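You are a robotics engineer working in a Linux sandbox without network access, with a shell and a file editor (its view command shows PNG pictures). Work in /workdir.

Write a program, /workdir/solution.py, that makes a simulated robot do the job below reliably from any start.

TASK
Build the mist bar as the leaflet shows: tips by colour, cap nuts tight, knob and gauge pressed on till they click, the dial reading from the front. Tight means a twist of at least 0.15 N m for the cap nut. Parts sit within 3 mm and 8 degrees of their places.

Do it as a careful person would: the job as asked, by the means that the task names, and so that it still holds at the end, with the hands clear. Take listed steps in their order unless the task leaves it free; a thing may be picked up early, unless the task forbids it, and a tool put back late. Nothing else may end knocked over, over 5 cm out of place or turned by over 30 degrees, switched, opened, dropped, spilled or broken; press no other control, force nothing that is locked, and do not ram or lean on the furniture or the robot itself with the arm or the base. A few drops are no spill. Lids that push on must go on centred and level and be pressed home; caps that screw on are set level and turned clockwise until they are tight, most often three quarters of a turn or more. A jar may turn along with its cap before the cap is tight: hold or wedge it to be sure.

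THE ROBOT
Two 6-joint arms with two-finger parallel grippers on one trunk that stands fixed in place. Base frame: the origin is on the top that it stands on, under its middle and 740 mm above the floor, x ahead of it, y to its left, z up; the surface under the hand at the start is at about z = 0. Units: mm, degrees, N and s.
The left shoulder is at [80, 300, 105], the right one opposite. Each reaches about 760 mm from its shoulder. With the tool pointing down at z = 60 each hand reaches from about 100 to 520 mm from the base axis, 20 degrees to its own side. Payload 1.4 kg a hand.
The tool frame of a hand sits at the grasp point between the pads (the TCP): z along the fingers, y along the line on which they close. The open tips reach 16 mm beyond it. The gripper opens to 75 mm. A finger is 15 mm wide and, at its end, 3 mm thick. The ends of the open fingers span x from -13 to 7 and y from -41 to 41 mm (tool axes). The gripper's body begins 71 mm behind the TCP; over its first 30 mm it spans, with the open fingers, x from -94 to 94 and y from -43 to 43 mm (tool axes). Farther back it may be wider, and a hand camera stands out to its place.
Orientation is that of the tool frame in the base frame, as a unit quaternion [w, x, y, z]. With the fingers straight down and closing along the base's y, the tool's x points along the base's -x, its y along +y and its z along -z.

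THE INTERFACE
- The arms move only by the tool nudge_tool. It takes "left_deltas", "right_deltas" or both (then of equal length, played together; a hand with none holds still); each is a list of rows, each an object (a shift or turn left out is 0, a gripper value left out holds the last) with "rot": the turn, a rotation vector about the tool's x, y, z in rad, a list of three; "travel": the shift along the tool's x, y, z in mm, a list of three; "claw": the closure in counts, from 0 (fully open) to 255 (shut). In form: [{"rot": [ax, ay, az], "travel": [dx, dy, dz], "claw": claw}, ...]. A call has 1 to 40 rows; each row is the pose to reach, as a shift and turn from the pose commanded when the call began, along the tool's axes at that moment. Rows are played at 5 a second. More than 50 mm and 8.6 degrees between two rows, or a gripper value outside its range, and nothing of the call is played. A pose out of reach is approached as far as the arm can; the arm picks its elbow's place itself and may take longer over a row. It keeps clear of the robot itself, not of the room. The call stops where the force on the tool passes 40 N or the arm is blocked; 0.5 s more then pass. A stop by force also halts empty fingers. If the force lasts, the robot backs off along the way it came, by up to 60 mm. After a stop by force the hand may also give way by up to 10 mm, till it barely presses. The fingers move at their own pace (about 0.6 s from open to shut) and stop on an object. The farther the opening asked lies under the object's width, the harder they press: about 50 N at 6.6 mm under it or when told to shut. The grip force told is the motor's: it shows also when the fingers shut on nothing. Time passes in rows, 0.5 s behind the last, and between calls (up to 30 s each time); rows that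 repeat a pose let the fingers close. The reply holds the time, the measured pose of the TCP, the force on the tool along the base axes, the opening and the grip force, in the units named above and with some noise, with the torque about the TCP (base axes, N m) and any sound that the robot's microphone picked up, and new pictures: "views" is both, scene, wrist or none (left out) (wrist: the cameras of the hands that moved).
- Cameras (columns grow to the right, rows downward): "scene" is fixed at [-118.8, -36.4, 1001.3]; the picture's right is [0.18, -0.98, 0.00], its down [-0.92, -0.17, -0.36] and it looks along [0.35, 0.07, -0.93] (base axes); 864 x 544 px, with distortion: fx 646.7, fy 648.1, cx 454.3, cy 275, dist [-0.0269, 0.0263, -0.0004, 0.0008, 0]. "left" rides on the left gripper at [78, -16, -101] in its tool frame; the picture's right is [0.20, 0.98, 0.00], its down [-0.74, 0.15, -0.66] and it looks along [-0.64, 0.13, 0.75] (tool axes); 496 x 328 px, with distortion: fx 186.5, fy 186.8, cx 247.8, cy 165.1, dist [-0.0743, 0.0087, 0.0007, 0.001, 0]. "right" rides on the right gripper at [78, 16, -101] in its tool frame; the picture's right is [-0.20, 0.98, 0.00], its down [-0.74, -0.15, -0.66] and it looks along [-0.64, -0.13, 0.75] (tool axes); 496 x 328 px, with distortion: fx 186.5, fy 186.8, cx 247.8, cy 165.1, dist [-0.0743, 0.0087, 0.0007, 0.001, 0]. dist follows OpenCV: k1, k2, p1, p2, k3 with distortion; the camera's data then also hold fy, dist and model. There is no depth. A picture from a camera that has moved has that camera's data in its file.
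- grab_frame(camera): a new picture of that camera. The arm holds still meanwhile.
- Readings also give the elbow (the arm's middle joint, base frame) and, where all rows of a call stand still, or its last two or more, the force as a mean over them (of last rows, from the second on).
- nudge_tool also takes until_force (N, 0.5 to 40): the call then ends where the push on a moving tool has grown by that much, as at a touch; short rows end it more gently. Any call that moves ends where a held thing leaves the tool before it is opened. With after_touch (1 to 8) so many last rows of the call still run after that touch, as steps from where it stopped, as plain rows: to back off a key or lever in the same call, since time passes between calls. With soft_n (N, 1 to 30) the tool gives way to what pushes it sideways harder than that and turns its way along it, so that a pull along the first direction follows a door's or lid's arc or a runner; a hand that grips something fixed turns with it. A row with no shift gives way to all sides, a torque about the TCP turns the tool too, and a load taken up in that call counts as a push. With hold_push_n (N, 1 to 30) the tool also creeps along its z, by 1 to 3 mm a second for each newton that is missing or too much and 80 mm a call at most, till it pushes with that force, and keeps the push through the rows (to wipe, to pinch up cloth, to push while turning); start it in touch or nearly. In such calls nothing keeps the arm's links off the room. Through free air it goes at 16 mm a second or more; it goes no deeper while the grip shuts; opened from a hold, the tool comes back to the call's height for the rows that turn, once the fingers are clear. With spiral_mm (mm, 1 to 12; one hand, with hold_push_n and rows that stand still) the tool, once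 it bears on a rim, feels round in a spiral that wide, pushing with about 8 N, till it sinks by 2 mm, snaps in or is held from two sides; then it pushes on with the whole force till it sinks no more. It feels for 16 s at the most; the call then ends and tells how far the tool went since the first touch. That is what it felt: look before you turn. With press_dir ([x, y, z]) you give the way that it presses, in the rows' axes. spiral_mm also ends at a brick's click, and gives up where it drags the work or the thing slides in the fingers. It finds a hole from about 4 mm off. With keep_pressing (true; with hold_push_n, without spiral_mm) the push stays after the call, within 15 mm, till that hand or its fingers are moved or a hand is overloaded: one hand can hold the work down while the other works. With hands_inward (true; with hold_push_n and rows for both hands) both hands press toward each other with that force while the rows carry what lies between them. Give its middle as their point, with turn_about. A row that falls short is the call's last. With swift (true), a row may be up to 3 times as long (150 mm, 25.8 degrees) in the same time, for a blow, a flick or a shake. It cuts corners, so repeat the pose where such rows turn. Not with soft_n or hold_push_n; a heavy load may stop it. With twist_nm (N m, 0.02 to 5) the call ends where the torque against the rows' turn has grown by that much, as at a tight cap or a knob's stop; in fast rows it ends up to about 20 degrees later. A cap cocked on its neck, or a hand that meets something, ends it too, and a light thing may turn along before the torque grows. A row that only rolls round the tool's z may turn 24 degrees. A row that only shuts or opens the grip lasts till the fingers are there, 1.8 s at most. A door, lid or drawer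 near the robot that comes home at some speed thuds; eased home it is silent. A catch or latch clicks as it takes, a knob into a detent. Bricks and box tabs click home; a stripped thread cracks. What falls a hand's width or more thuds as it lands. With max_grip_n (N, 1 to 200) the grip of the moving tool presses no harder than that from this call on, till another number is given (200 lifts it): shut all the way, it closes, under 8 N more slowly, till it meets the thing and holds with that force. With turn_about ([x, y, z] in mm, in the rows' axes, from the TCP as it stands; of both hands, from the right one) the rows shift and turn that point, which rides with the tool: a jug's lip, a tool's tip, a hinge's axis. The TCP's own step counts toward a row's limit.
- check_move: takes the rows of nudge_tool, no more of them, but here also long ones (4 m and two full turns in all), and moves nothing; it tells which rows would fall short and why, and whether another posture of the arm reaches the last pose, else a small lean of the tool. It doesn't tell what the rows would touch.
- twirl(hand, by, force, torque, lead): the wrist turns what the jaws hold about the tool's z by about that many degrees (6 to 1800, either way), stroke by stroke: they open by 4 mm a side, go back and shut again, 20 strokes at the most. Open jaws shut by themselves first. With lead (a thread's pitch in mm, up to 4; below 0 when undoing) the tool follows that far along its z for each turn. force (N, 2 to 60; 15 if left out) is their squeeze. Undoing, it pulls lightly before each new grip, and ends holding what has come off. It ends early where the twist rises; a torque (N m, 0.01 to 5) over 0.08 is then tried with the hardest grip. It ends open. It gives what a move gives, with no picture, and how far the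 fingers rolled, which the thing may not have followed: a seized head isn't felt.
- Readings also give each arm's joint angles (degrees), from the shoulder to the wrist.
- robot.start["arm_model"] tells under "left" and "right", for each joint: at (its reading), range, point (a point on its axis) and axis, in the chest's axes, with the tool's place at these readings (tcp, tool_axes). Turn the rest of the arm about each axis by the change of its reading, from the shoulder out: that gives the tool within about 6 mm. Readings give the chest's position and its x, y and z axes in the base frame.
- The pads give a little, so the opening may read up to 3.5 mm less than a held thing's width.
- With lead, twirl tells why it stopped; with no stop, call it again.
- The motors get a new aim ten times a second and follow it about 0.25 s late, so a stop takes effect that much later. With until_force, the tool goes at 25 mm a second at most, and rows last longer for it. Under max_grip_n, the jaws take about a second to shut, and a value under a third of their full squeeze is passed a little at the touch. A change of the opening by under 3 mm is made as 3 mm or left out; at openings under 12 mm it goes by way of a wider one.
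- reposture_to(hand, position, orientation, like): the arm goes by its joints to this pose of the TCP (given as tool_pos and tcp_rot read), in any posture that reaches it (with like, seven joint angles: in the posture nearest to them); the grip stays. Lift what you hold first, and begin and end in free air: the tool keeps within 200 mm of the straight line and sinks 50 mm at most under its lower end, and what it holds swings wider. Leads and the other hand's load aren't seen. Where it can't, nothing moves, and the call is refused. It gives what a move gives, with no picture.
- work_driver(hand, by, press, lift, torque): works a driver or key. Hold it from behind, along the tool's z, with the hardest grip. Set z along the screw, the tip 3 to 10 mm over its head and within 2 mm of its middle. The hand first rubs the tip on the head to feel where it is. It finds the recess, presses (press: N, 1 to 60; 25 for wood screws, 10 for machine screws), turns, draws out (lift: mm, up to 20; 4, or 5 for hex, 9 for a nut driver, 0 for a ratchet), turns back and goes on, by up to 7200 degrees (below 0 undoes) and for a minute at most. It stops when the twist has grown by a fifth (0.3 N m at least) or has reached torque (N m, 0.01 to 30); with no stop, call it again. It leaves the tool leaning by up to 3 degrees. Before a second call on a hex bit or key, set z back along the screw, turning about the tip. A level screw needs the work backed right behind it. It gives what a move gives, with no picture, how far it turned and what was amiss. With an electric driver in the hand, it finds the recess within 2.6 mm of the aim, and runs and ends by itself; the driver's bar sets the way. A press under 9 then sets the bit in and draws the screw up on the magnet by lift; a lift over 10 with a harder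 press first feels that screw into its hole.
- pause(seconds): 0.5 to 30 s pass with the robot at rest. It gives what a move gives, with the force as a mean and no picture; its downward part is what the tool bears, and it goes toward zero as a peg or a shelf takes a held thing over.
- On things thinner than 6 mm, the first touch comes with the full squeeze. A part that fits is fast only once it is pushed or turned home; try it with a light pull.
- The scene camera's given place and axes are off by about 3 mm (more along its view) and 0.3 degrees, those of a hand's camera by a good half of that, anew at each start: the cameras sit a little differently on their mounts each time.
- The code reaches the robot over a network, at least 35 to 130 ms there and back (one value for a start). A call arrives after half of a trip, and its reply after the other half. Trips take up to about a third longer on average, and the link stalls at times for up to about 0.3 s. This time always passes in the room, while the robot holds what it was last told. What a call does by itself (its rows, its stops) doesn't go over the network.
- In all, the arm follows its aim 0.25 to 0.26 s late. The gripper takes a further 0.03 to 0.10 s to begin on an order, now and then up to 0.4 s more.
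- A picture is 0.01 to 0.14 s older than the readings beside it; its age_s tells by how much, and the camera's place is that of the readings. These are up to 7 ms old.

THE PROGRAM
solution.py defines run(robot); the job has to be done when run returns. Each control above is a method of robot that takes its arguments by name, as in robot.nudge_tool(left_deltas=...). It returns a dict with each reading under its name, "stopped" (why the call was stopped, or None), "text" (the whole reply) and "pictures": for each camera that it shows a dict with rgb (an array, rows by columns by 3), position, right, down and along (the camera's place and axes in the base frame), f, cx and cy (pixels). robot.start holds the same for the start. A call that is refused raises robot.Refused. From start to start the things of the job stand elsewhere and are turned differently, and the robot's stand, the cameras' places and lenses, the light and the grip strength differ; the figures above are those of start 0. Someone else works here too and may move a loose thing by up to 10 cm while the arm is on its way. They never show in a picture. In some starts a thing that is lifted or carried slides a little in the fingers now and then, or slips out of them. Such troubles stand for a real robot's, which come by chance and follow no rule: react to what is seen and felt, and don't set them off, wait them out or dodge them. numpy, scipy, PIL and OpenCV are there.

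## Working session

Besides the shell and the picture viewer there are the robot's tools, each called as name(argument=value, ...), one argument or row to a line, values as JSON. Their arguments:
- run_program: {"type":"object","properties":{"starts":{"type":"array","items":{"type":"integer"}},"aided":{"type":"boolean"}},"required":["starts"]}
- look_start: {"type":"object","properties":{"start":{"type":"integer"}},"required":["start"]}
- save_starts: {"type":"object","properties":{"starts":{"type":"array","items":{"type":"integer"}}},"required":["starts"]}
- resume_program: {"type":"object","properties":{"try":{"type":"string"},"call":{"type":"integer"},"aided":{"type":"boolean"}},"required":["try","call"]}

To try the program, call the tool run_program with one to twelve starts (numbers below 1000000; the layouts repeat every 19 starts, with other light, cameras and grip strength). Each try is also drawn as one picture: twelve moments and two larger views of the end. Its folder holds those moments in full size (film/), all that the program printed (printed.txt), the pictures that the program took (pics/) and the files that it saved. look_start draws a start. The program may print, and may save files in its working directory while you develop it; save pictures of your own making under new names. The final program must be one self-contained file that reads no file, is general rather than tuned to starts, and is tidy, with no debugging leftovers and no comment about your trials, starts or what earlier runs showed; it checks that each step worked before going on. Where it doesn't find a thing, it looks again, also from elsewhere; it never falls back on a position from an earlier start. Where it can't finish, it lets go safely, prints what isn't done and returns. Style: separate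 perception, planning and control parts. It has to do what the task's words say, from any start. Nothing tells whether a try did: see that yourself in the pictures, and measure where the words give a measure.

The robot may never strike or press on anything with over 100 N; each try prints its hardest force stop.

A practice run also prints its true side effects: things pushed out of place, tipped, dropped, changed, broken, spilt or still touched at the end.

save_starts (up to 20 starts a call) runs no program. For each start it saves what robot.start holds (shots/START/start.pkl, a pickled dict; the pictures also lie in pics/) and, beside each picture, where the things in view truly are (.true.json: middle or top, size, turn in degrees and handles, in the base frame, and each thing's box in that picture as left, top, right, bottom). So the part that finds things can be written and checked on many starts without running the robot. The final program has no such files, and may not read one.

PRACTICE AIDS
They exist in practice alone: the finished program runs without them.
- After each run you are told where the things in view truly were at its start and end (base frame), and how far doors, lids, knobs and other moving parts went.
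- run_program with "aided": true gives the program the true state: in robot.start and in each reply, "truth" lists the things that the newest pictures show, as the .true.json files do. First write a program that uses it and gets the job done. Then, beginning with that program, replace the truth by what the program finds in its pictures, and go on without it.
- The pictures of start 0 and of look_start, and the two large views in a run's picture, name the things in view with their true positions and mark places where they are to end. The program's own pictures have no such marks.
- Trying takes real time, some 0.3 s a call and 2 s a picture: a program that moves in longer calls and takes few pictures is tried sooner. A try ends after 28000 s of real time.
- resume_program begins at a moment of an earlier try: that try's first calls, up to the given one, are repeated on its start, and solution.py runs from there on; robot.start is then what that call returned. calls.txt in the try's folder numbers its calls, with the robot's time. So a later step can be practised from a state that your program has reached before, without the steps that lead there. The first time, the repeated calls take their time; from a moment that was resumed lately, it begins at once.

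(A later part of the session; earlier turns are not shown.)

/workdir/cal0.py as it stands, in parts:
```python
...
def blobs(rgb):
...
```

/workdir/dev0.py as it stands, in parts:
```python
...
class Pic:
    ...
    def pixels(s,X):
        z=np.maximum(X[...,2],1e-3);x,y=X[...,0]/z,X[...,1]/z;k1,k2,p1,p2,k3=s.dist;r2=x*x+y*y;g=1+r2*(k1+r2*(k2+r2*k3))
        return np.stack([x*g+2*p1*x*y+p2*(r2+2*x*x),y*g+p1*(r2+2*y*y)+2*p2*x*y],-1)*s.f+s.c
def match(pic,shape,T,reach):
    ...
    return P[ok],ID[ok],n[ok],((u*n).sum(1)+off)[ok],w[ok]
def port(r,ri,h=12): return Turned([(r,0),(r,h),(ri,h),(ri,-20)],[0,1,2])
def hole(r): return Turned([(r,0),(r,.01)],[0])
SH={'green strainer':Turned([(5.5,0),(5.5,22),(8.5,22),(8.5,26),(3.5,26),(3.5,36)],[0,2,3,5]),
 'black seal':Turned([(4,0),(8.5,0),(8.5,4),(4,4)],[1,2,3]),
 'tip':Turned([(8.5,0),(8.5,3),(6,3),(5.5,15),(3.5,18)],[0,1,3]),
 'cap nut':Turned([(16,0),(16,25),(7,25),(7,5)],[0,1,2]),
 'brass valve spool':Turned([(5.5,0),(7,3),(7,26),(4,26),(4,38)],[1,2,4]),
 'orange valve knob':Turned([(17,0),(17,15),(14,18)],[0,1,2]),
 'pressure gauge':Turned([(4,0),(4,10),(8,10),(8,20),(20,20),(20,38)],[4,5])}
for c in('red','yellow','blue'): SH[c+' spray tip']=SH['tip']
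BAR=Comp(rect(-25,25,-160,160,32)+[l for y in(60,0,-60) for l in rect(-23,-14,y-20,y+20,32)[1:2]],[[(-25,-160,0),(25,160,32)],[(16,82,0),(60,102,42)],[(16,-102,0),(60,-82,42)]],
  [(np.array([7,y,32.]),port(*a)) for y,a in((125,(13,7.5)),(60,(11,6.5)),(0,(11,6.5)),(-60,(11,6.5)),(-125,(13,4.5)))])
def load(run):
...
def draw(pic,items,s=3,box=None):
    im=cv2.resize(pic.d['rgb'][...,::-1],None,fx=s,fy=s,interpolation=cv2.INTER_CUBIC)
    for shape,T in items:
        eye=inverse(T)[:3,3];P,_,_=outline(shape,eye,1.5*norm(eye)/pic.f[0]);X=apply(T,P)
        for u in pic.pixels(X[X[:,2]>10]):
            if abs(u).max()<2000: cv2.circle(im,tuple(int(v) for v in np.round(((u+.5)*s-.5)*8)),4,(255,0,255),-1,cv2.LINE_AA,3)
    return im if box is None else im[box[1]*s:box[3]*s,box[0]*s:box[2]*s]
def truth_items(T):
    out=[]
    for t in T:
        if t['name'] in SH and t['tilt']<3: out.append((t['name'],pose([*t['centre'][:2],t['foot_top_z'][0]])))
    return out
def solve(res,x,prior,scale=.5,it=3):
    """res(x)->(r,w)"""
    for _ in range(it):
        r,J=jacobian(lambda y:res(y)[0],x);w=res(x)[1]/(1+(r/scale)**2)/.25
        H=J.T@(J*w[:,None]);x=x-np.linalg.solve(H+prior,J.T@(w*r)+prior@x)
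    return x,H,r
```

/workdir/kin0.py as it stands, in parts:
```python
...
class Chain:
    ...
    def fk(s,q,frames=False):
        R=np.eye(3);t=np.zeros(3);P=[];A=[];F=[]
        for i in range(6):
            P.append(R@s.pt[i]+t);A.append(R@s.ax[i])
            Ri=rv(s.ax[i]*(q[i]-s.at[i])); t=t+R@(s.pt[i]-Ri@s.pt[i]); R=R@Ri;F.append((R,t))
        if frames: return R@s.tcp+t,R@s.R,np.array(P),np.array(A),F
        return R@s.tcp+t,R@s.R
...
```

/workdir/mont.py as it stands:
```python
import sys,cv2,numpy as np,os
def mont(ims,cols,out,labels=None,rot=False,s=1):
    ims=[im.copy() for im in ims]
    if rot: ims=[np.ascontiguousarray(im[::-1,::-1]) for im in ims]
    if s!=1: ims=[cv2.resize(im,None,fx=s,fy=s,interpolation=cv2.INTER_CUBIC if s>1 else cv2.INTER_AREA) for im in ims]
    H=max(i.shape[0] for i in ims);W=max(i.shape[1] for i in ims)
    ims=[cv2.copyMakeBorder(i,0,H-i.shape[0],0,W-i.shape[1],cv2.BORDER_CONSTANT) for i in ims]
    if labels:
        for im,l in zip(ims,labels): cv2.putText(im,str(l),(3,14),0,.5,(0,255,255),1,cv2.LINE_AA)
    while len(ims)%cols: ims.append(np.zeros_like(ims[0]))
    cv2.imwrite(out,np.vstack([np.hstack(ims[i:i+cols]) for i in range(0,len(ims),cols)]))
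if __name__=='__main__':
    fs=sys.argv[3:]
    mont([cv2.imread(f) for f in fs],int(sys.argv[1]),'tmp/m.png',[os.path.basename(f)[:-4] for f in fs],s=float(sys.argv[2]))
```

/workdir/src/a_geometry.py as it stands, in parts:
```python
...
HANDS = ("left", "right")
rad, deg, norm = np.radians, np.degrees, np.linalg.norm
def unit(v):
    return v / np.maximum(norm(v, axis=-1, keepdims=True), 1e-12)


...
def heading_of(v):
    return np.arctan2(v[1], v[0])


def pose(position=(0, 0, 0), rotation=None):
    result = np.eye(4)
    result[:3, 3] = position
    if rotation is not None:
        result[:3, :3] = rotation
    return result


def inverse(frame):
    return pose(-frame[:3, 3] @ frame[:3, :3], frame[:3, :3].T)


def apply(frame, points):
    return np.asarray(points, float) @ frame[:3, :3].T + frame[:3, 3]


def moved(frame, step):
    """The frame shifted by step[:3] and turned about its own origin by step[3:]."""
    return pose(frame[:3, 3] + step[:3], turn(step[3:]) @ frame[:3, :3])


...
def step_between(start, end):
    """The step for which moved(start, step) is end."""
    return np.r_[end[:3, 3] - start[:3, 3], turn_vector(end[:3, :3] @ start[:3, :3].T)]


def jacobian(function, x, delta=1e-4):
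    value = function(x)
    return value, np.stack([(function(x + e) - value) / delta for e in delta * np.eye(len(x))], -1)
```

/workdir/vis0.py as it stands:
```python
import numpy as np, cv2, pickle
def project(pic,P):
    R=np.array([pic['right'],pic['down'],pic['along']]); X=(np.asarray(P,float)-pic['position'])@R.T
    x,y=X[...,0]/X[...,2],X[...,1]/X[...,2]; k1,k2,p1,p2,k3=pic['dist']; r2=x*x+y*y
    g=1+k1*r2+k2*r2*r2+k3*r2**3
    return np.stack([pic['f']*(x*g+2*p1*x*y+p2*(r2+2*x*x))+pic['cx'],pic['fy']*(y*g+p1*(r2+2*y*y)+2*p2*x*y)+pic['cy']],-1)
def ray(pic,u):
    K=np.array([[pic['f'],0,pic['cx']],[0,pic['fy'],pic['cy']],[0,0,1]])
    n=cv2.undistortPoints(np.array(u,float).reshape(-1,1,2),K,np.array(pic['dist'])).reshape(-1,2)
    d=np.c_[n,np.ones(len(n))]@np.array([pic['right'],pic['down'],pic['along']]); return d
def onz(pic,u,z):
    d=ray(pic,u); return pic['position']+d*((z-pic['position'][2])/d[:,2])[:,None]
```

View /workdir/tmp/m.png

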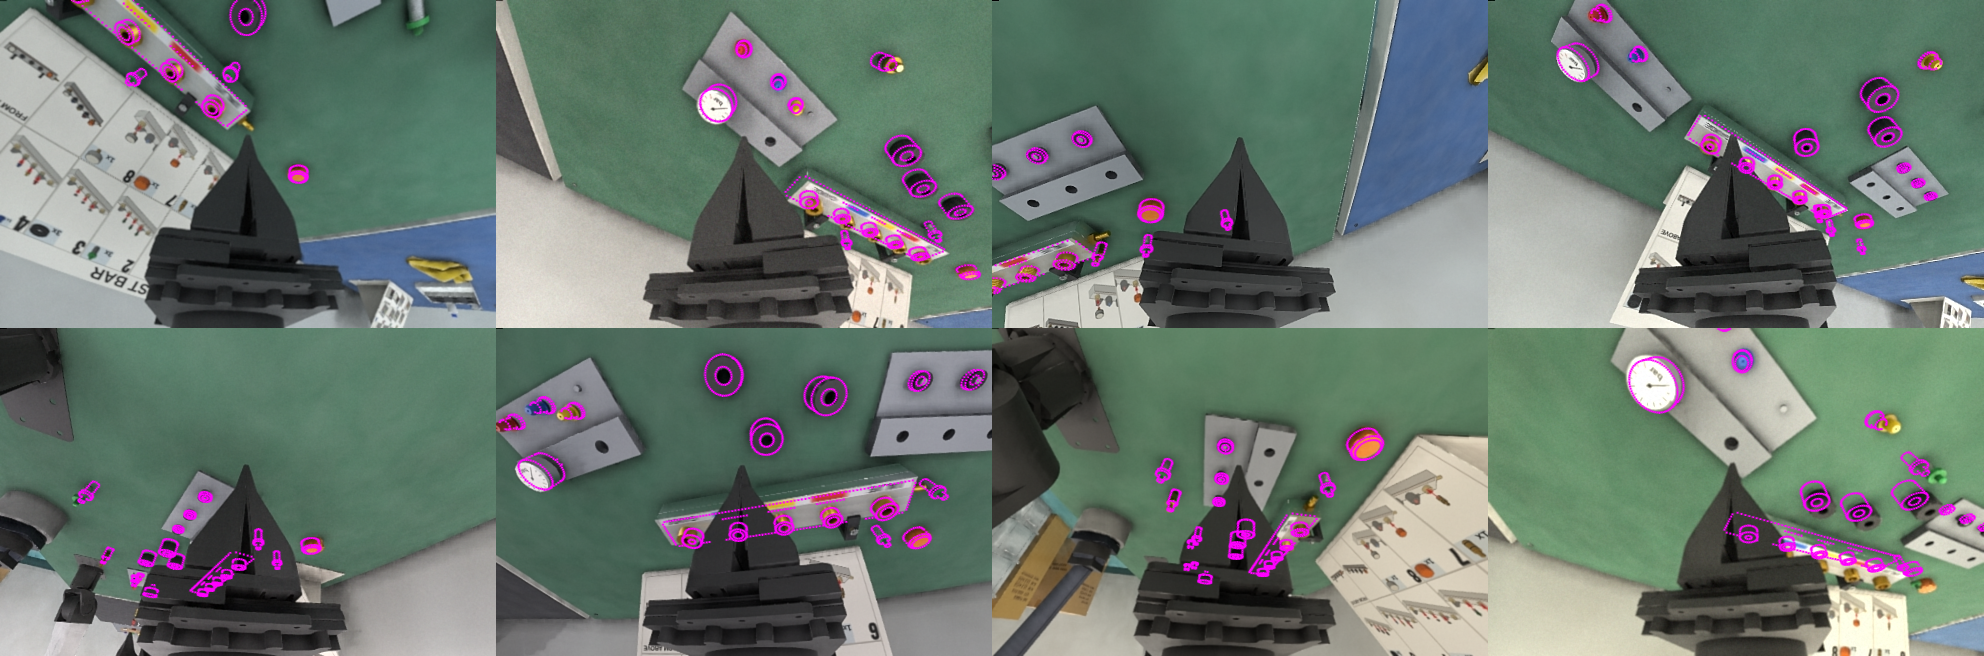

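```bash
cd /workdir; cat > t3.py <<'E'
from dev0 import *
import cal0
from scipy.optimize import least_squares
def blobobs(p):
    B=cal0.blobs(np.where(p.free[...,None]>0,p.rgb,np.uint8([70,120,90])));return B
def assoc(p,B,T,gate):
    L=[]
    for t in p.truth:
        if t['name'] not in B: continue
        X=apply(inverse(T),t['centre'])
        if X[2]<40: continue
        u=p.pixels(X);s=t['size'][0]/X[2]*186
        c=[b for b in B[t['name']] if norm(b[0]-u)<gate and .3*s*s<b[1][4]<3*s*s]
        if c: L.append((t['centre'],min(c,key=lambda b:norm(b[0]-u))[0]))
    return np.array([l[0] for l in L]).reshape(-1,3),np.array([l[1] for l in L]).reshape(-1,2)
for s in (0,1,5,15):
    pics,bar=pickle.load(open(f'tmp/all{s}.pkl','rb'))
    for h in HANDS:
        ps=[p for p in pics if p.hand==h];Bs=[blobobs(p) for p in ps];x=np.zeros(6)
        cam=lambda p,x:pose(*p.ch.fk(p.q+x))@p.mount
        for gate,fs in((35,8),(25,4),(15,2),(8,1)):
            A=[assoc(p,B,cam(p,x),gate) for p,B in zip(ps,Bs)]
            r=least_squares(lambda x:np.concatenate([x*10]+[(p.pixels(apply(inverse(cam(p,x)),P))-U).ravel() for p,(P,U) in zip(ps,A)]),x,loss='cauchy',f_scale=fs,max_nfev=8);x=r.x
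        print(s,h,deg(x),len(r.fun),np.median(abs(r.fun)))
        for p in ps: p.T=cam(p,x);p.T0=p.T
    prior=np.diag(1/np.array([3,3,3,.02,.02,.02])**2)
    for stage in range(3):
        Hs=np.eye(3)*1e-3;gs=np.zeros(3)
        for p in pics:
            items=[(SH[n],T) for n,T in truth_items(p.truth)]+[(BAR,bar)]
            x=step_between(p.T0,p.T)
            for reach in((5,3,2) if stage<2 else (2,1.5)):
                M=[]
                for sh,T in items:
                    X=apply(inverse(p.T),T[:3,3])
                    if sh is not BAR and (X[2]<30 or norm(X)>400 or abs(X[0]/X[2])>1.6): continue
                    P,ID,n,d,w=match(p,sh,inverse(p.T)@T,reach if sh is not BAR or stage else reach+2);M.append((apply(T,P),n,d,w*(1 if stage or sh is not BAR else .2),np.full(len(w),sh is BAR)))
                P,n,d,w,isbar=[np.concatenate(a) for a in zip(*M)]
                if len(P)<5: break
                x,H,r=solve(lambda x:((p.pixels(apply(inverse(moved(p.T0,x)),P))*n).sum(1)-d,w),x,prior,scale=reach/4,it=2);p.T=moved(p.T0,x)
            p.H=H;p.n=len(P);p.med=np.median(abs(r))
            if isbar.sum()>30:
                Pb=apply(inverse(bar),P)
                f=lambda y:(p.pixels(apply(inverse(moved(p.T,y[:6])),np.where(isbar[:,None],apply(moved(bar,np.array([y[6],y[7],0,0,0,y[8]])),Pb),P)))*n).sum(1)-d
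                r,J=jacobian(f,np.zeros(9));ww=w/(1+(r/.7)**2);HH=J.T@(J*ww[:,None]);g=J.T@(ww*r);K=HH[6:,:6]@np.linalg.inv(HH[:6,:6]+prior/4)
                Hs+=HH[6:,6:]-K@HH[:6,6:];gs+=g[6:]-K@g[:6]
        y=-np.linalg.solve(Hs,gs);bar=moved(bar,np.array([y[0],y[1],0,0,0,y[2]]));print(' bar',bar[:3,3],deg(heading_of(bar[:3,0])),'med',np.median([p.med for p in pics]))
    pickle.dump((pics,bar),open(f'tmp/all{s}.pkl','wb'))
E
time python3 t3.py
cat > t4.py <<'E'
from dev0 import *
pars={}
def pid(k): return pars.setdefault(k,len(pars))
G=700;Hs=np.zeros((G,G));gs=np.zeros(G);cnt=np.zeros(G)
prior=np.diag(1/np.array([3,3,3,.02,.02,.02])**2)
for s in (0,1,5,15):
    pics,bar=pickle.load(open(f'tmp/all{s}.pkl','rb'))
    for p in pics[::1]:
        rows=[]
        for name,T in truth_items(p.truth)+[('bar',bar)]:
            sh=BAR if name=='bar' else SH[name];X=apply(inverse(p.T),T[:3,3])
            if sh is not BAR and (X[2]<30 or norm(X)>260): continue
            P,ID,n,d,w=match(p,sh,inverse(p.T)@T,1.5)
            if not len(P): continue
            f=lambda y:(p.pixels(apply(inverse(moved(p.T,y[:6]))@T,P+y[6:]))*n).sum(1)-d
            r,J=jacobian(f,np.zeros(9));Jg=np.zeros((len(P),G));nm=name.split()[-1]
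            for i,k in enumerate(ID):
                if sh is BAR:
                    Jg[i,pid((s,'bx'))]=J[i,6];Jg[i,pid((s,'by'))]=J[i,7];Jg[i,pid((s,'byaw'))]=(J[i,7]*P[i,0]-J[i,6]*P[i,1])/100
                else:
                    key=(s,tuple(T[:2,3]));Jg[i,pid(key+('x',))]=J[i,6];Jg[i,pid(key+('y',))]=J[i,7]
                if sh is BAR and k<1000:
                    t=unit(sh.lines[k][1]-sh.lines[k][0]);Jg[i,pid(('line',int(k),'xy'))]=J[i,6] if abs(t[1])>.5 else J[i,7];Jg[i,pid(('bar','top'))]=J[i,8];continue
                c=np.zeros(3)
                if sh is BAR:
                    j=k//1000-1;c=sh.turned[j][0];k=k%1000;nm='port'+'VNNNG'[j];Jg[i,pid(('port',int(j),'x'))]=J[i,6];Jg[i,pid(('port',int(j),'y'))]=J[i,7]
                e=unit((P[i]-c)[:2]);Jg[i,pid((nm,int(k),'r'))]=J[i,6:8]@e
                if k<100: Jg[i,pid((nm,int(k),'z'))]=J[i,8]
            rows.append((r,J[:,:6],Jg,w))
        if not rows: continue
        r,Jc,Jg,w=[np.concatenate(a) for a in zip(*rows)];w=w/(1+(r/.8)**2)
        A=Jc.T@(Jc*w[:,None])+prior/4;B=Jg.T@(Jc*w[:,None]);K=B@np.linalg.inv(A)
        Hs+=Jg.T@(Jg*w[:,None])-K@B.T;gs+=Jg.T@(w*r)-K@(Jc.T@(w*r));cnt+=(Jg!=0).sum(0)
pr=np.ones(G)*.3
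for k,i in pars.items():
    if isinstance(k[1],tuple): pr[i]=30
y=-np.linalg.solve(Hs+np.diag(pr),gs)
last=None
for k,i in sorted(((k,i) for k,i in pars.items() if not isinstance(k[1],tuple)),key=lambda a:str(a[0])):
    if k[0]!=last: print(end=f'\n{k[0]}: ');last=k[0]
    print(f'{"".join(map(str,k[1:]))}={y[i]:+.1f}',end=' ')
E
time python3 t4.py
```

```text
0 left [-1.19 -0.35  0.01 -0.23 -2.83  1.04] 574 0.9494284695428092
0 right [-1.03  4.5  -6.45  6.73  0.89 -1.49] 506 1.2733792051484158
 bar [371.85  33.52   0.  ] 0.04474787331423197 med 0.6660029311531801
 bar [371.95  33.96   0.  ] 0.06703071967928133 med 0.5622391753439331
 bar [371.99  34.33   0.  ] 0.09484149534358699 med 0.5134821686641118
1 left [-0.46  0.26 -0.54  0.36 -0.27  0.2 ] 496 0.8614842238985929
1 right [ 0.87 -1.04 -0.01 -0.81 -0.07  1.16] 662 1.0935852581401377
 bar [371.84 -60.1    0.  ] 0.07601921095803858 med 0.5373618027132068
 bar [371.58 -60.14   0.  ] 0.12046496734295044 med 0.41283521589788563
 bar [371.46 -60.18   0.  ] 0.14287458961651278 med 0.3742226200008858
5 left [-1.26  4.14 -4.18  4.11  1.3  -1.06] 512 1.2447774479055411
5 right [ 0.03 -0.53  0.59 -1.07 -1.68  1.29] 552 1.0490767270684955
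 bar [377.96 -56.68   0.  ] 0.6647364816149715 med 0.8088380044509549
 bar [377.17 -56.87   0.  ] 0.6592406317243573 med 0.5805628314851532
 bar [376.59 -57.01   0.  ] 0.6212898737095286 med 0.5131883549241536
15 left [ 0.28 -0.03 -0.23 -0.12  1.39  1.82] 536 0.6949773692097274
15 right [-2.11  4.31 -6.    7.12  0.75  0.6 ] 418 1.9384073931620875
 bar [365.02  -5.36   0.  ] 0.4756542438173566 med 0.8358493442258705
 bar [365.02  -5.41   0.  ] 0.5262246961663357 med 0.6496562870177307
 bar [365.01  -5.46   0.  ] 0.5610866011143231 med 0.5634015409907818

bar: top=+0.0 
gauge: 104r=-0.2 4r=-0.2 4z=+1.5 5r=-0.1 5z=+0.2 
knob: 0r=+0.2 0z=+0.2 1r=+0.2 1z=-0.4 100r=+0.2 101r=+0.0 2r=+1.3 2z=-0.7 
line: 0xy=-0.1 1xy=+0.6 2xy=+0.2 3xy=-0.2 4xy=+0.0 5xy=+0.1 6xy=+0.1 
nut: 0r=-0.3 0z=+0.5 1r=-0.1 1z=-0.3 100r=-0.1 2r=-0.7 2z=+0.5 
port: 0x=-0.1 0y=+0.0 1x=-0.2 1y=-0.1 2x=-0.2 2y=-0.0 3x=-0.2 3y=+0.0 4x=-0.3 4y=+0.0 
portG: 0r=-0.4 0z=-0.1 1r=-0.2 1z=+0.5 100r=-0.4 2r=+0.2 2z=+0.6 
portN: 0r=-0.1 0z=+0.1 1r=-0.1 1z=+0.3 100r=-0.1 2r=-0.0 2z=+0.6 
portV: 0r=-0.3 0z=-0.1 1r=-0.2 1z=+0.4 100r=-0.3 2r=-0.0 2z=+0.6 
seal: 1r=-0.2 1z=-0.4 101r=-0.1 2r=+0.1 2z=-0.3 3r=-0.7 3z=+0.3 
spool: 1r=-0.1 1z=+0.4 100r=-0.4 101r=-0.1 103r=-0.0 2r=+0.0 2z=+0.1 4r=-0.1 4z=-0.3 
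strainer: 0r=-0.0 0z=+0.9 100r=+0.2 102r=-0.1 104r=-0.1 2r=-0.3 2z=-0.1 3r=+0.0 3z=+0.7 5r=-0.2 5z=-0.4 
tip: 0r=-0.2 0z=+0.4 1r=+0.0 1z=-0.0 100r=-0.1 102r=+0.0 103r=+0.3 3r=+0.1 3z=-0.0 
0: bx=+0.2 by=+0.3 byaw=+0.2 
1: bx=-0.0 by=+0.3 byaw=+0.1 
15: bx=-0.0 by=-0.2 byaw=+0.1 
5: bx=-0.5 by=-0.4 byaw=-0.1 
real	1m0.927s
user	0m54.719s
sys	0m0.988s

real	0m8.626s
user	0m12.980s
sys	0m0.424s
```

```bash
cd /workdir; python3 - <<'E'
s=open('dev0.py').read()
s=s.replace("(8,20),(20,20),(20,38)]","(8,22),(19.9,22),(19.9,38)]").replace("(16,0),(16,25),(7,25),(7,5)","(15.8,0),(15.8,25),(6.5,25),(6.5,5)").replace("(17,0),(17,15),(14,18)","(17,0),(17,15),(15,18)")
s=s.replace("(4,0),(8.5,0),(8.5,4),(4,4)","(3.4,0),(8.5,0),(8.5,4),(3.4,4)").replace("(125,(13,7.5))","(125,(12.8,7.5))").replace("(-125,(13,4.5))","(-125,(12.8,4.7))").replace("def port(r,ri,h=12)","def port(r,ri,h=12.3)")
open('dev0.py','w').write(s)
E
cat > t5.py <<'E'
from dev0 import *
from scipy.optimize import least_squares
prior=np.diag(1/np.array([3,3,3,.02,.02,.02])**2)
out={}
for s in (0,1,5,15):
    pics,bar=pickle.load(open(f'tmp/all{s}.pkl','rb'))
    # refine again with a weak prior
    for stage in range(3):
        Hs=np.eye(3)*1e-3;gs=np.zeros(3)
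        for p in pics:
            items=[(SH[n],T) for n,T in truth_items(p.truth)]+[(BAR,bar)];x=step_between(p.T0,p.T);p.H=np.zeros((6,6));p.med=9
            for reach in((4,3,2,2) if stage==0 else (2,1.5)):
                M=[]
                for sh,T in items:
                    X=apply(inverse(p.T),T[:3,3])
                    if sh is not BAR and (X[2]<30 or norm(X)>450 or abs(X[0]/X[2])>1.6): continue
                    P,ID,n,d,w=match(p,sh,inverse(p.T)@T,reach);M.append((apply(T,P),n,d,w,np.full(len(w),sh is BAR)))
                P,n,d,w,isbar=[np.concatenate(a) for a in zip(*M)]
                if len(P)<5: break
                x,H,r=solve(lambda x:((p.pixels(apply(inverse(moved(p.T0,x)),P))*n).sum(1)-d,w),x,prior/4,scale=reach/3,it=2);p.T=moved(p.T0,x);p.H=H;p.med=np.median(abs(r))
            if isbar.sum()>30:
                Pb=apply(inverse(bar),P)
                f=lambda y:(p.pixels(apply(inverse(moved(p.T,y[:6])),np.where(isbar[:,None],apply(moved(bar,np.array([y[6],y[7],0,0,0,y[8]])),Pb),P)))*n).sum(1)-d
                r,J=jacobian(f,np.zeros(9));ww=w/(1+(r/.7)**2);HH=J.T@(J*ww[:,None]);g=J.T@(ww*r);K=HH[6:,:6]@np.linalg.inv(HH[:6,:6]+prior/16)
                Hs+=HH[6:,6:]-K@HH[:6,6:];gs+=g[6:]-K@g[:6]
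        y=-2*np.linalg.solve(Hs,gs);bar=moved(bar,np.array([y[0],y[1],0,0,0,y[2]]))
    print(s,' bar',bar[:3,3],deg(heading_of(bar[:3,0])),'med',np.percentile([p.med for p in pics],[25,50,75]))
    pickle.dump((pics,bar),open(f'tmp/all{s}.pkl','wb'))
    for h in HANDS: out[s,h]=[dict(q=p.q,T=p.T,H=p.H,med=p.med,mount=p.mount,tool=p.tool,ch=p.ch,F=p.o[h+'_force'],cmd=p.o.get('_cmd',{}).get(h)) for p in pics if p.hand==h]
pickle.dump(out,open('tmp/poses.pkl','wb'))
E
time python3 t5.py
cat > t6.py <<'E'
from dev0 import *
from scipy.optimize import least_squares
D=pickle.load(open('tmp/poses.pkl','rb'))
MASS=[0,1.47,.98,.47,.40,.9]
def grav(ch,q):
    p,R,P,A,F=ch.fk(q,True)
    com=[P[1],(P[1]+P[2])/2,(P[2]+P[3])/2,(P[3]+P[4])/2,P[5],P[5]+R[:,2]*40]
    return np.array([sum(np.cross(com[k]-P[i],[0,0,-9.81e-3*MASS[k]])@A[i] for k in range(i,6)) for i in range(6)])
def prep(L):
    prev=None;dirn=np.zeros(6)
    for o in L:
        if prev is not None:
            dq=o['q']-prev;dirn=np.where(abs(dq)>rad(.3),np.sign(dq),dirn)
        o['dir']=dirn.copy();prev=o['q'];o['g']=grav(o['ch'],o['q'])
        w,V=np.linalg.eigh(o['H']);S=np.linalg.inv(o['H']+np.diag([1e-4]*3+[1]*3));o['sd']=np.sqrt(np.diag(S))
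        o['L']=np.linalg.cholesky(np.linalg.inv(S*4+np.diag([.2]*3+[.001]*3)**2)).T
    return [o for o in L if o['med']<.5 and o['sd'][:3].max()<1.2]
Q0=rad([30,15,90,70,90,0])
def fit(L,terms):
    n=6+6*len(terms)
    def feat(o): return dict(off=np.ones(6),gain=o['q']-Q0,grav=o['g']/np.array([1,5,5,1,1,1]),dir=o['dir'],gsign=np.tanh(o['g']/.02),sq=(o['q']-Q0)**2)
    def pred(o,x):
        f=feat(o);dq=sum(f[t]*x[6+6*i:12+6*i] for i,t in enumerate(terms))
        return pose(*o['ch'].fk(o['q']+dq))@moved(o['mount'],x[:6])
    sd=np.r_[[2]*3,[.004]*3,[.06]*(n-6)]
    r=least_squares(lambda x:np.concatenate([x/sd]+[o['L']@step_between(o['T'],pred(o,x)) for o in L]),np.zeros(n),x_scale=sd,loss='soft_l1',max_nfev=10)
    E=np.array([step_between(o['T'],pred(o,r.x)) for o in L]);E[:,3:]=deg(E[:,3:])
    print('  ',terms,'cost %.0f'%r.cost,'rms',np.sqrt((E**2).mean(0)),'mount',r.x[:3],deg(r.x[3:6]))
    if len(terms)>2:
        for i,t in enumerate(terms): print('       ',t,deg(r.x[6+6*i:12+6*i]))
if __name__=='__main__':
  for k,L in D.items():
    L=prep(L);print(k,len(L),np.median([o['sd'] for o in L],0)*[1,1,1,57,57,57])
    if len(L)<10: continue
    for terms in(['off'],['off','dir'],['off','gain'],['off','grav'],['off','gain','grav','dir']): fit(L,terms)
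E
time python3 t6.py
```

```text
0  bar [371.7   36.53   0.  ] 0.06779642232529451 med [0.38 0.44 0.51]
1  bar [371.31 -60.14   0.  ] 0.20407613031539848 med [0.3  0.35 0.38]
5  bar [372.71 -58.83   0.  ] 0.14087811949030846 med [0.38 0.42 0.5 ]
15  bar [365.15  -5.76   0.  ] 0.6010902016305792 med [0.45 0.51 0.59]
(0, 'left') 39 [0.4  0.24 0.31 0.05 0.09 0.04]
   ['off'] cost 347 rms [2.44 1.56 2.32 0.29 0.56 0.18] mount [ 2.29  1.38 -1.91] [-0.04 -0.09 -0.05]
   ['off', 'dir'] cost 344 rms [2.45 1.79 2.25 0.31 0.57 0.17] mount [ 1.29  0.79 -0.46] [-0.02 -0.02 -0.03]
   ['off', 'gain'] cost 298 rms [2.35 1.79 2.   0.3  0.56 0.2 ] mount [ 0.66  1.11 -0.1 ] [-0.02 -0.04 -0.04]
   ['off', 'grav'] cost 303 rms [2.45 1.57 1.98 0.27 0.52 0.18] mount [ 2.17  2.   -0.53] [-0.02 -0.13 -0.07]
   ['off', 'gain', 'grav', 'dir'] cost 284 rms [2.48 1.98 1.97 0.31 0.53 0.24] mount [ 0.46  0.69 -0.05] [-0.01 -0.01 -0.03]
        off [-1.03 -0.59  0.13 -0.3  -2.58  1.09]
        gain [ 0.62  0.72  0.07 -0.49 -0.24  0.11]
        grav [-0.    0.13  0.01  0.21  0.18  0.  ]
        dir [-0.14  0.04 -0.06 -0.03 -0.06 -0.06]
(0, 'right') 28 [0.5  0.3  0.37 0.07 0.12 0.04]
   ['off'] cost 868 rms [5.95 5.72 3.32 0.58 1.42 0.48] mount [-4.03 -0.38 -1.33] [-0.53  0.17  0.  ]
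   ['off', 'dir'] cost 866 rms [6.87 5.02 3.21 0.57 1.5  0.47] mount [-4.11  0.88 -1.31] [-0.35  0.19 -0.05]
   ['off', 'gain'] cost 772 rms [6.13 5.52 2.86 0.61 1.45 0.5 ] mount [-2.52  0.22  6.21] [-0.25  0.19 -0.02]
   ['off', 'grav'] cost 813 rms [5.79 5.66 3.01 0.65 1.43 0.49] mount [-2.64 -0.7   1.48] [-0.29  0.18  0.01]
   ['off', 'gain', 'grav', 'dir'] cost 781 rms [6.5  4.74 3.1  0.69 1.56 0.62] mount [-0.78  0.05 -0.37] [-0.03 -0.   -0.01]
        off [-1.78  3.59 -1.72  3.71  0.14 -1.97]
        gain [-0.25 -3.65 -1.17 -0.06 -0.03  0.65]
        grav [-0.   -0.36 -1.22  0.85  0.    0.  ]
        dir [-0.17 -0.28 -0.1  -0.1   0.19 -0.32]
(1, 'left') 50 [0.41 0.29 0.36 0.06 0.07 0.04]
   ['off'] cost 554 rms [2.05 1.46 1.59 0.38 0.57 0.17] mount [ 0.62  0.18 -5.21] [-0.38  0.23 -0.02]
   ['off', 'dir'] cost 466 rms [1.95 1.22 1.42 0.34 0.57 0.14] mount [ 1.11  0.54 -2.68] [-0.2   0.16 -0.02]
   ['off', 'gain'] cost 357 rms [1.8  1.25 1.45 0.27 0.4  0.16] mount [ 1.34  0.21 -0.19] [-0.32  0.13 -0.03]
   ['off', 'grav'] cost 313 rms [1.64 1.37 1.31 0.27 0.38 0.16] mount [ 1.02  0.44 -1.27] [-0.24  0.18 -0.03]
   ['off', 'gain', 'grav', 'dir'] cost 284 rms [1.63 1.23 1.29 0.26 0.4  0.14] mount [ 0.84  0.41 -0.82] [-0.19  0.21 -0.03]
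        off [ 0.19 -2.29 -1.34 -0.19  0.26  0.75]
        gain [ 0.15 -1.69 -0.01 -0.39 -0.47 -0.04]
        grav [-0.    1.53  1.16  0.04  0.03 -0.  ]
        dir [-0.07  0.03 -0.02 -0.06 -0.02  0.  ]
(1, 'right') 54 [0.35 0.24 0.21 0.04 0.08 0.03]
   ['off'] cost 650 rms [2.99 2.3  2.86 0.38 0.63 0.15] mount [ 0.44  2.88 -6.92] [ 0.12 -0.2  -0.05]
   ['off', 'dir'] cost 666 rms [3.15 2.32 2.76 0.35 0.66 0.16] mount [ 0.25  2.13 -1.79] [-0.02 -0.13 -0.05]
   ['off', 'gain'] cost 555 rms [2.9  2.16 2.54 0.42 0.72 0.21] mount [-0.55  2.78 -5.95] [ 0.15 -0.19 -0.04]
   ['off', 'grav'] cost 579 rms [2.86 2.36 2.41 0.41 0.68 0.15] mount [ 0.44  3.3  -5.81] [ 0.13 -0.24 -0.04]
   ['off', 'gain', 'grav', 'dir'] cost 635 rms [3.41 2.29 2.5  0.38 0.68 0.18] mount [-0.07  0.45  0.01] [-0.   -0.02 -0.01]
        off [ 0.94 -0.79  0.25 -1.19  0.14  1.44]
        gain [ 0.56  0.92  0.29 -0.57 -0.39  0.26]
        grav [0.   0.18 0.13 0.12 0.31 0.  ]
        dir [-0.1   0.07  0.01  0.03 -0.07 -0.01]
(5, 'left') 33 [0.48 0.41 0.65 0.11 0.09 0.05]
   ['off'] cost 533 rms [2.87 3.99 4.27 0.61 0.81 0.39] mount [-2.84  3.5  -1.06] [-0.19 -0.17 -0.03]
   ['off', 'dir'] cost 575 rms [3.54 3.96 4.82 0.64 0.91 0.37] mount [-0.39  0.36 -0.17] [-0.01 -0.01 -0.  ]
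   ['off', 'gain'] cost 497 rms [2.6  3.79 4.43 0.68 0.77 0.51] mount [-1.07  1.9  -0.09] [-0.16 -0.1  -0.04]
   ['off', 'grav'] cost 562 rms [3.29 4.11 4.33 0.66 0.81 0.38] mount [-0.84  0.91  0.02] [-0.05 -0.03 -0.02]
   ['off', 'gain', 'grav', 'dir'] cost 596 rms [4.96 3.67 5.48 0.75 1.15 0.42] mount [-0.12  0.24 -0.07] [-0.01 -0.   -0.  ]
        off [-0.81  1.06 -0.34  0.73  1.28 -0.99]
        gain [ 0.18 -0.66  0.09 -0.    0.14 -0.3 ]
        grav [-0.    0.63 -0.28  0.82 -0.11  0.  ]
        dir [-0.3  -0.22 -0.04  0.01  0.26  0.14]
(5, 'right') 43 [0.34 0.27 0.31 0.06 0.08 0.03]
   ['off'] cost 747 rms [3.11 3.02 3.71 0.78 0.61 0.28] mount [ 4.35  3.08 -7.77] [ 0.5  -0.56 -0.03]
   ['off', 'dir'] cost 855 rms [3.32 3.23 3.17 0.58 0.63 0.31] mount [ 1.37  0.55 -0.71] [ 0.03 -0.06 -0.  ]
   ['off', 'gain'] cost 600 rms [2.99 2.6  2.78 0.57 0.6  0.31] mount [ 1.56  1.29 -3.96] [ 0.13 -0.46 -0.01]
   ['off', 'grav'] cost 664 rms [2.87 2.98 2.77 0.63 0.53 0.27] mount [ 3.23  1.69 -7.1 ] [ 0.07 -0.36 -0.01]
   ['off', 'gain', 'grav', 'dir'] cost 592 rms [3.23 2.74 2.41 0.57 0.64 0.3 ] mount [ 0.64  0.69 -0.49] [ 0.07 -0.15 -0.01]
        off [ 0.02 -2.1   2.13 -1.77 -1.3   1.28]
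        gain [ 0.98  1.24  0.91  0.14 -1.1   0.37]
        grav [ 0.    0.86 -0.85  0.64  0.72 -0.  ]
        dir [-0.03 -0.02 -0.02  0.04  0.07  0.02]
(15, 'left') 32 [0.41 0.25 0.28 0.05 0.08 0.03]
   ['off'] cost 360 rms [3.74 1.59 1.6  0.38 0.89 0.3 ] mount [-0.63  2.31 -2.17] [ 0.11  0.12 -0.04]
   ['off', 'dir'] cost 333 rms [3.68 1.48 1.51 0.38 0.89 0.23] mount [-0.16  2.5  -2.21] [ 0.15  0.09 -0.04]
   ['off', 'gain'] cost 341 rms [3.71 1.53 1.6  0.38 0.9  0.26] mount [-0.88  2.68 -0.84] [ 0.11  0.08 -0.04]
   ['off', 'grav'] cost 343 rms [3.73 1.66 1.46 0.39 0.89 0.31] mount [-0.73  2.06  0.77] [ 0.03  0.1  -0.04]
   ['off', 'gain', 'grav', 'dir'] cost 328 rms [3.88 1.63 1.53 0.39 0.89 0.21] mount [-0.05  1.    0.01] [-0.05  0.01 -0.04]
        off [ 0.66 -0.27  0.1  -0.73  1.53  2.03]
        gain [ 0.08  0.19 -0.25  0.16 -0.41  0.1 ]
        grav [-0.   -0.03  0.27  0.46  0.32 -0.  ]
        dir [-0.15  0.14  0.06  0.01 -0.04 -0.03]
(15, 'right') 17 [0.46 0.31 0.49 0.1  0.11 0.04]
   ['off'] cost 361 rms [5.15 4.36 2.73 0.76 1.13 0.32] mount [-3.94 -1.74  0.22] [-0.09 -0.08  0.04]
   ['off', 'dir'] cost 288 rms [4.7  3.57 2.78 0.74 1.09 0.25] mount [-4.58 -3.23  1.65] [-0.34  0.15  0.07]
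   ['off', 'gain'] cost 318 rms [4.63 3.02 3.05 0.72 1.21 0.53] mount [-1.75 -1.05 -0.09] [-0.02 -0.03  0.03]
   ['off', 'grav'] cost 381 rms [4.71 5.45 2.93 0.72 1.3  0.3 ] mount [-1.26 -0.62 -0.11] [-0.03 -0.02  0.02]
   ['off', 'gain', 'grav', 'dir'] cost 334 rms [7.76 2.77 3.52 0.8  1.89 0.49] mount [-0.2  -0.08 -0.23] [-0.01 -0.    0.01]
        off [-1.45  0.82 -0.79  3.14  0.79  1.03]
        gain [-0.82 -0.34 -0.73  0.29  0.65 -0.68]
        grav [ 0.    0.75 -0.71  1.28 -0.52  0.  ]
        dir [-0.6  -0.3  -0.1   0.01 -0.27 -0.44]
real	0m42.378s
user	0m40.912s
sys	0m0.332s

real	0m39.598s
user	0m41.486s
sys	0m0.047s
```

```bash
cd /workdir; cat > t7.py <<'E'
from dev0 import *
from mont import mont
pics,bar=pickle.load(open('tmp/all0.pkl','rb'))
ps=[p for p in pics if p.hand=='right'][7:40:6];ims=[];lab=[]
for p in ps:
    ims.append(draw(p,[(BAR,inverse(p.T)@bar)]+[(SH[n],inverse(p.T)@T) for n,T in truth_items(p.truth)],2,(0,0,496,230)));lab.append(f'{p.med:.2f} {deg(p.q).round()}')
mont(ims,2,'tmp/m.png',lab)
E
python3 t7.py
```

```text
(no output)
```

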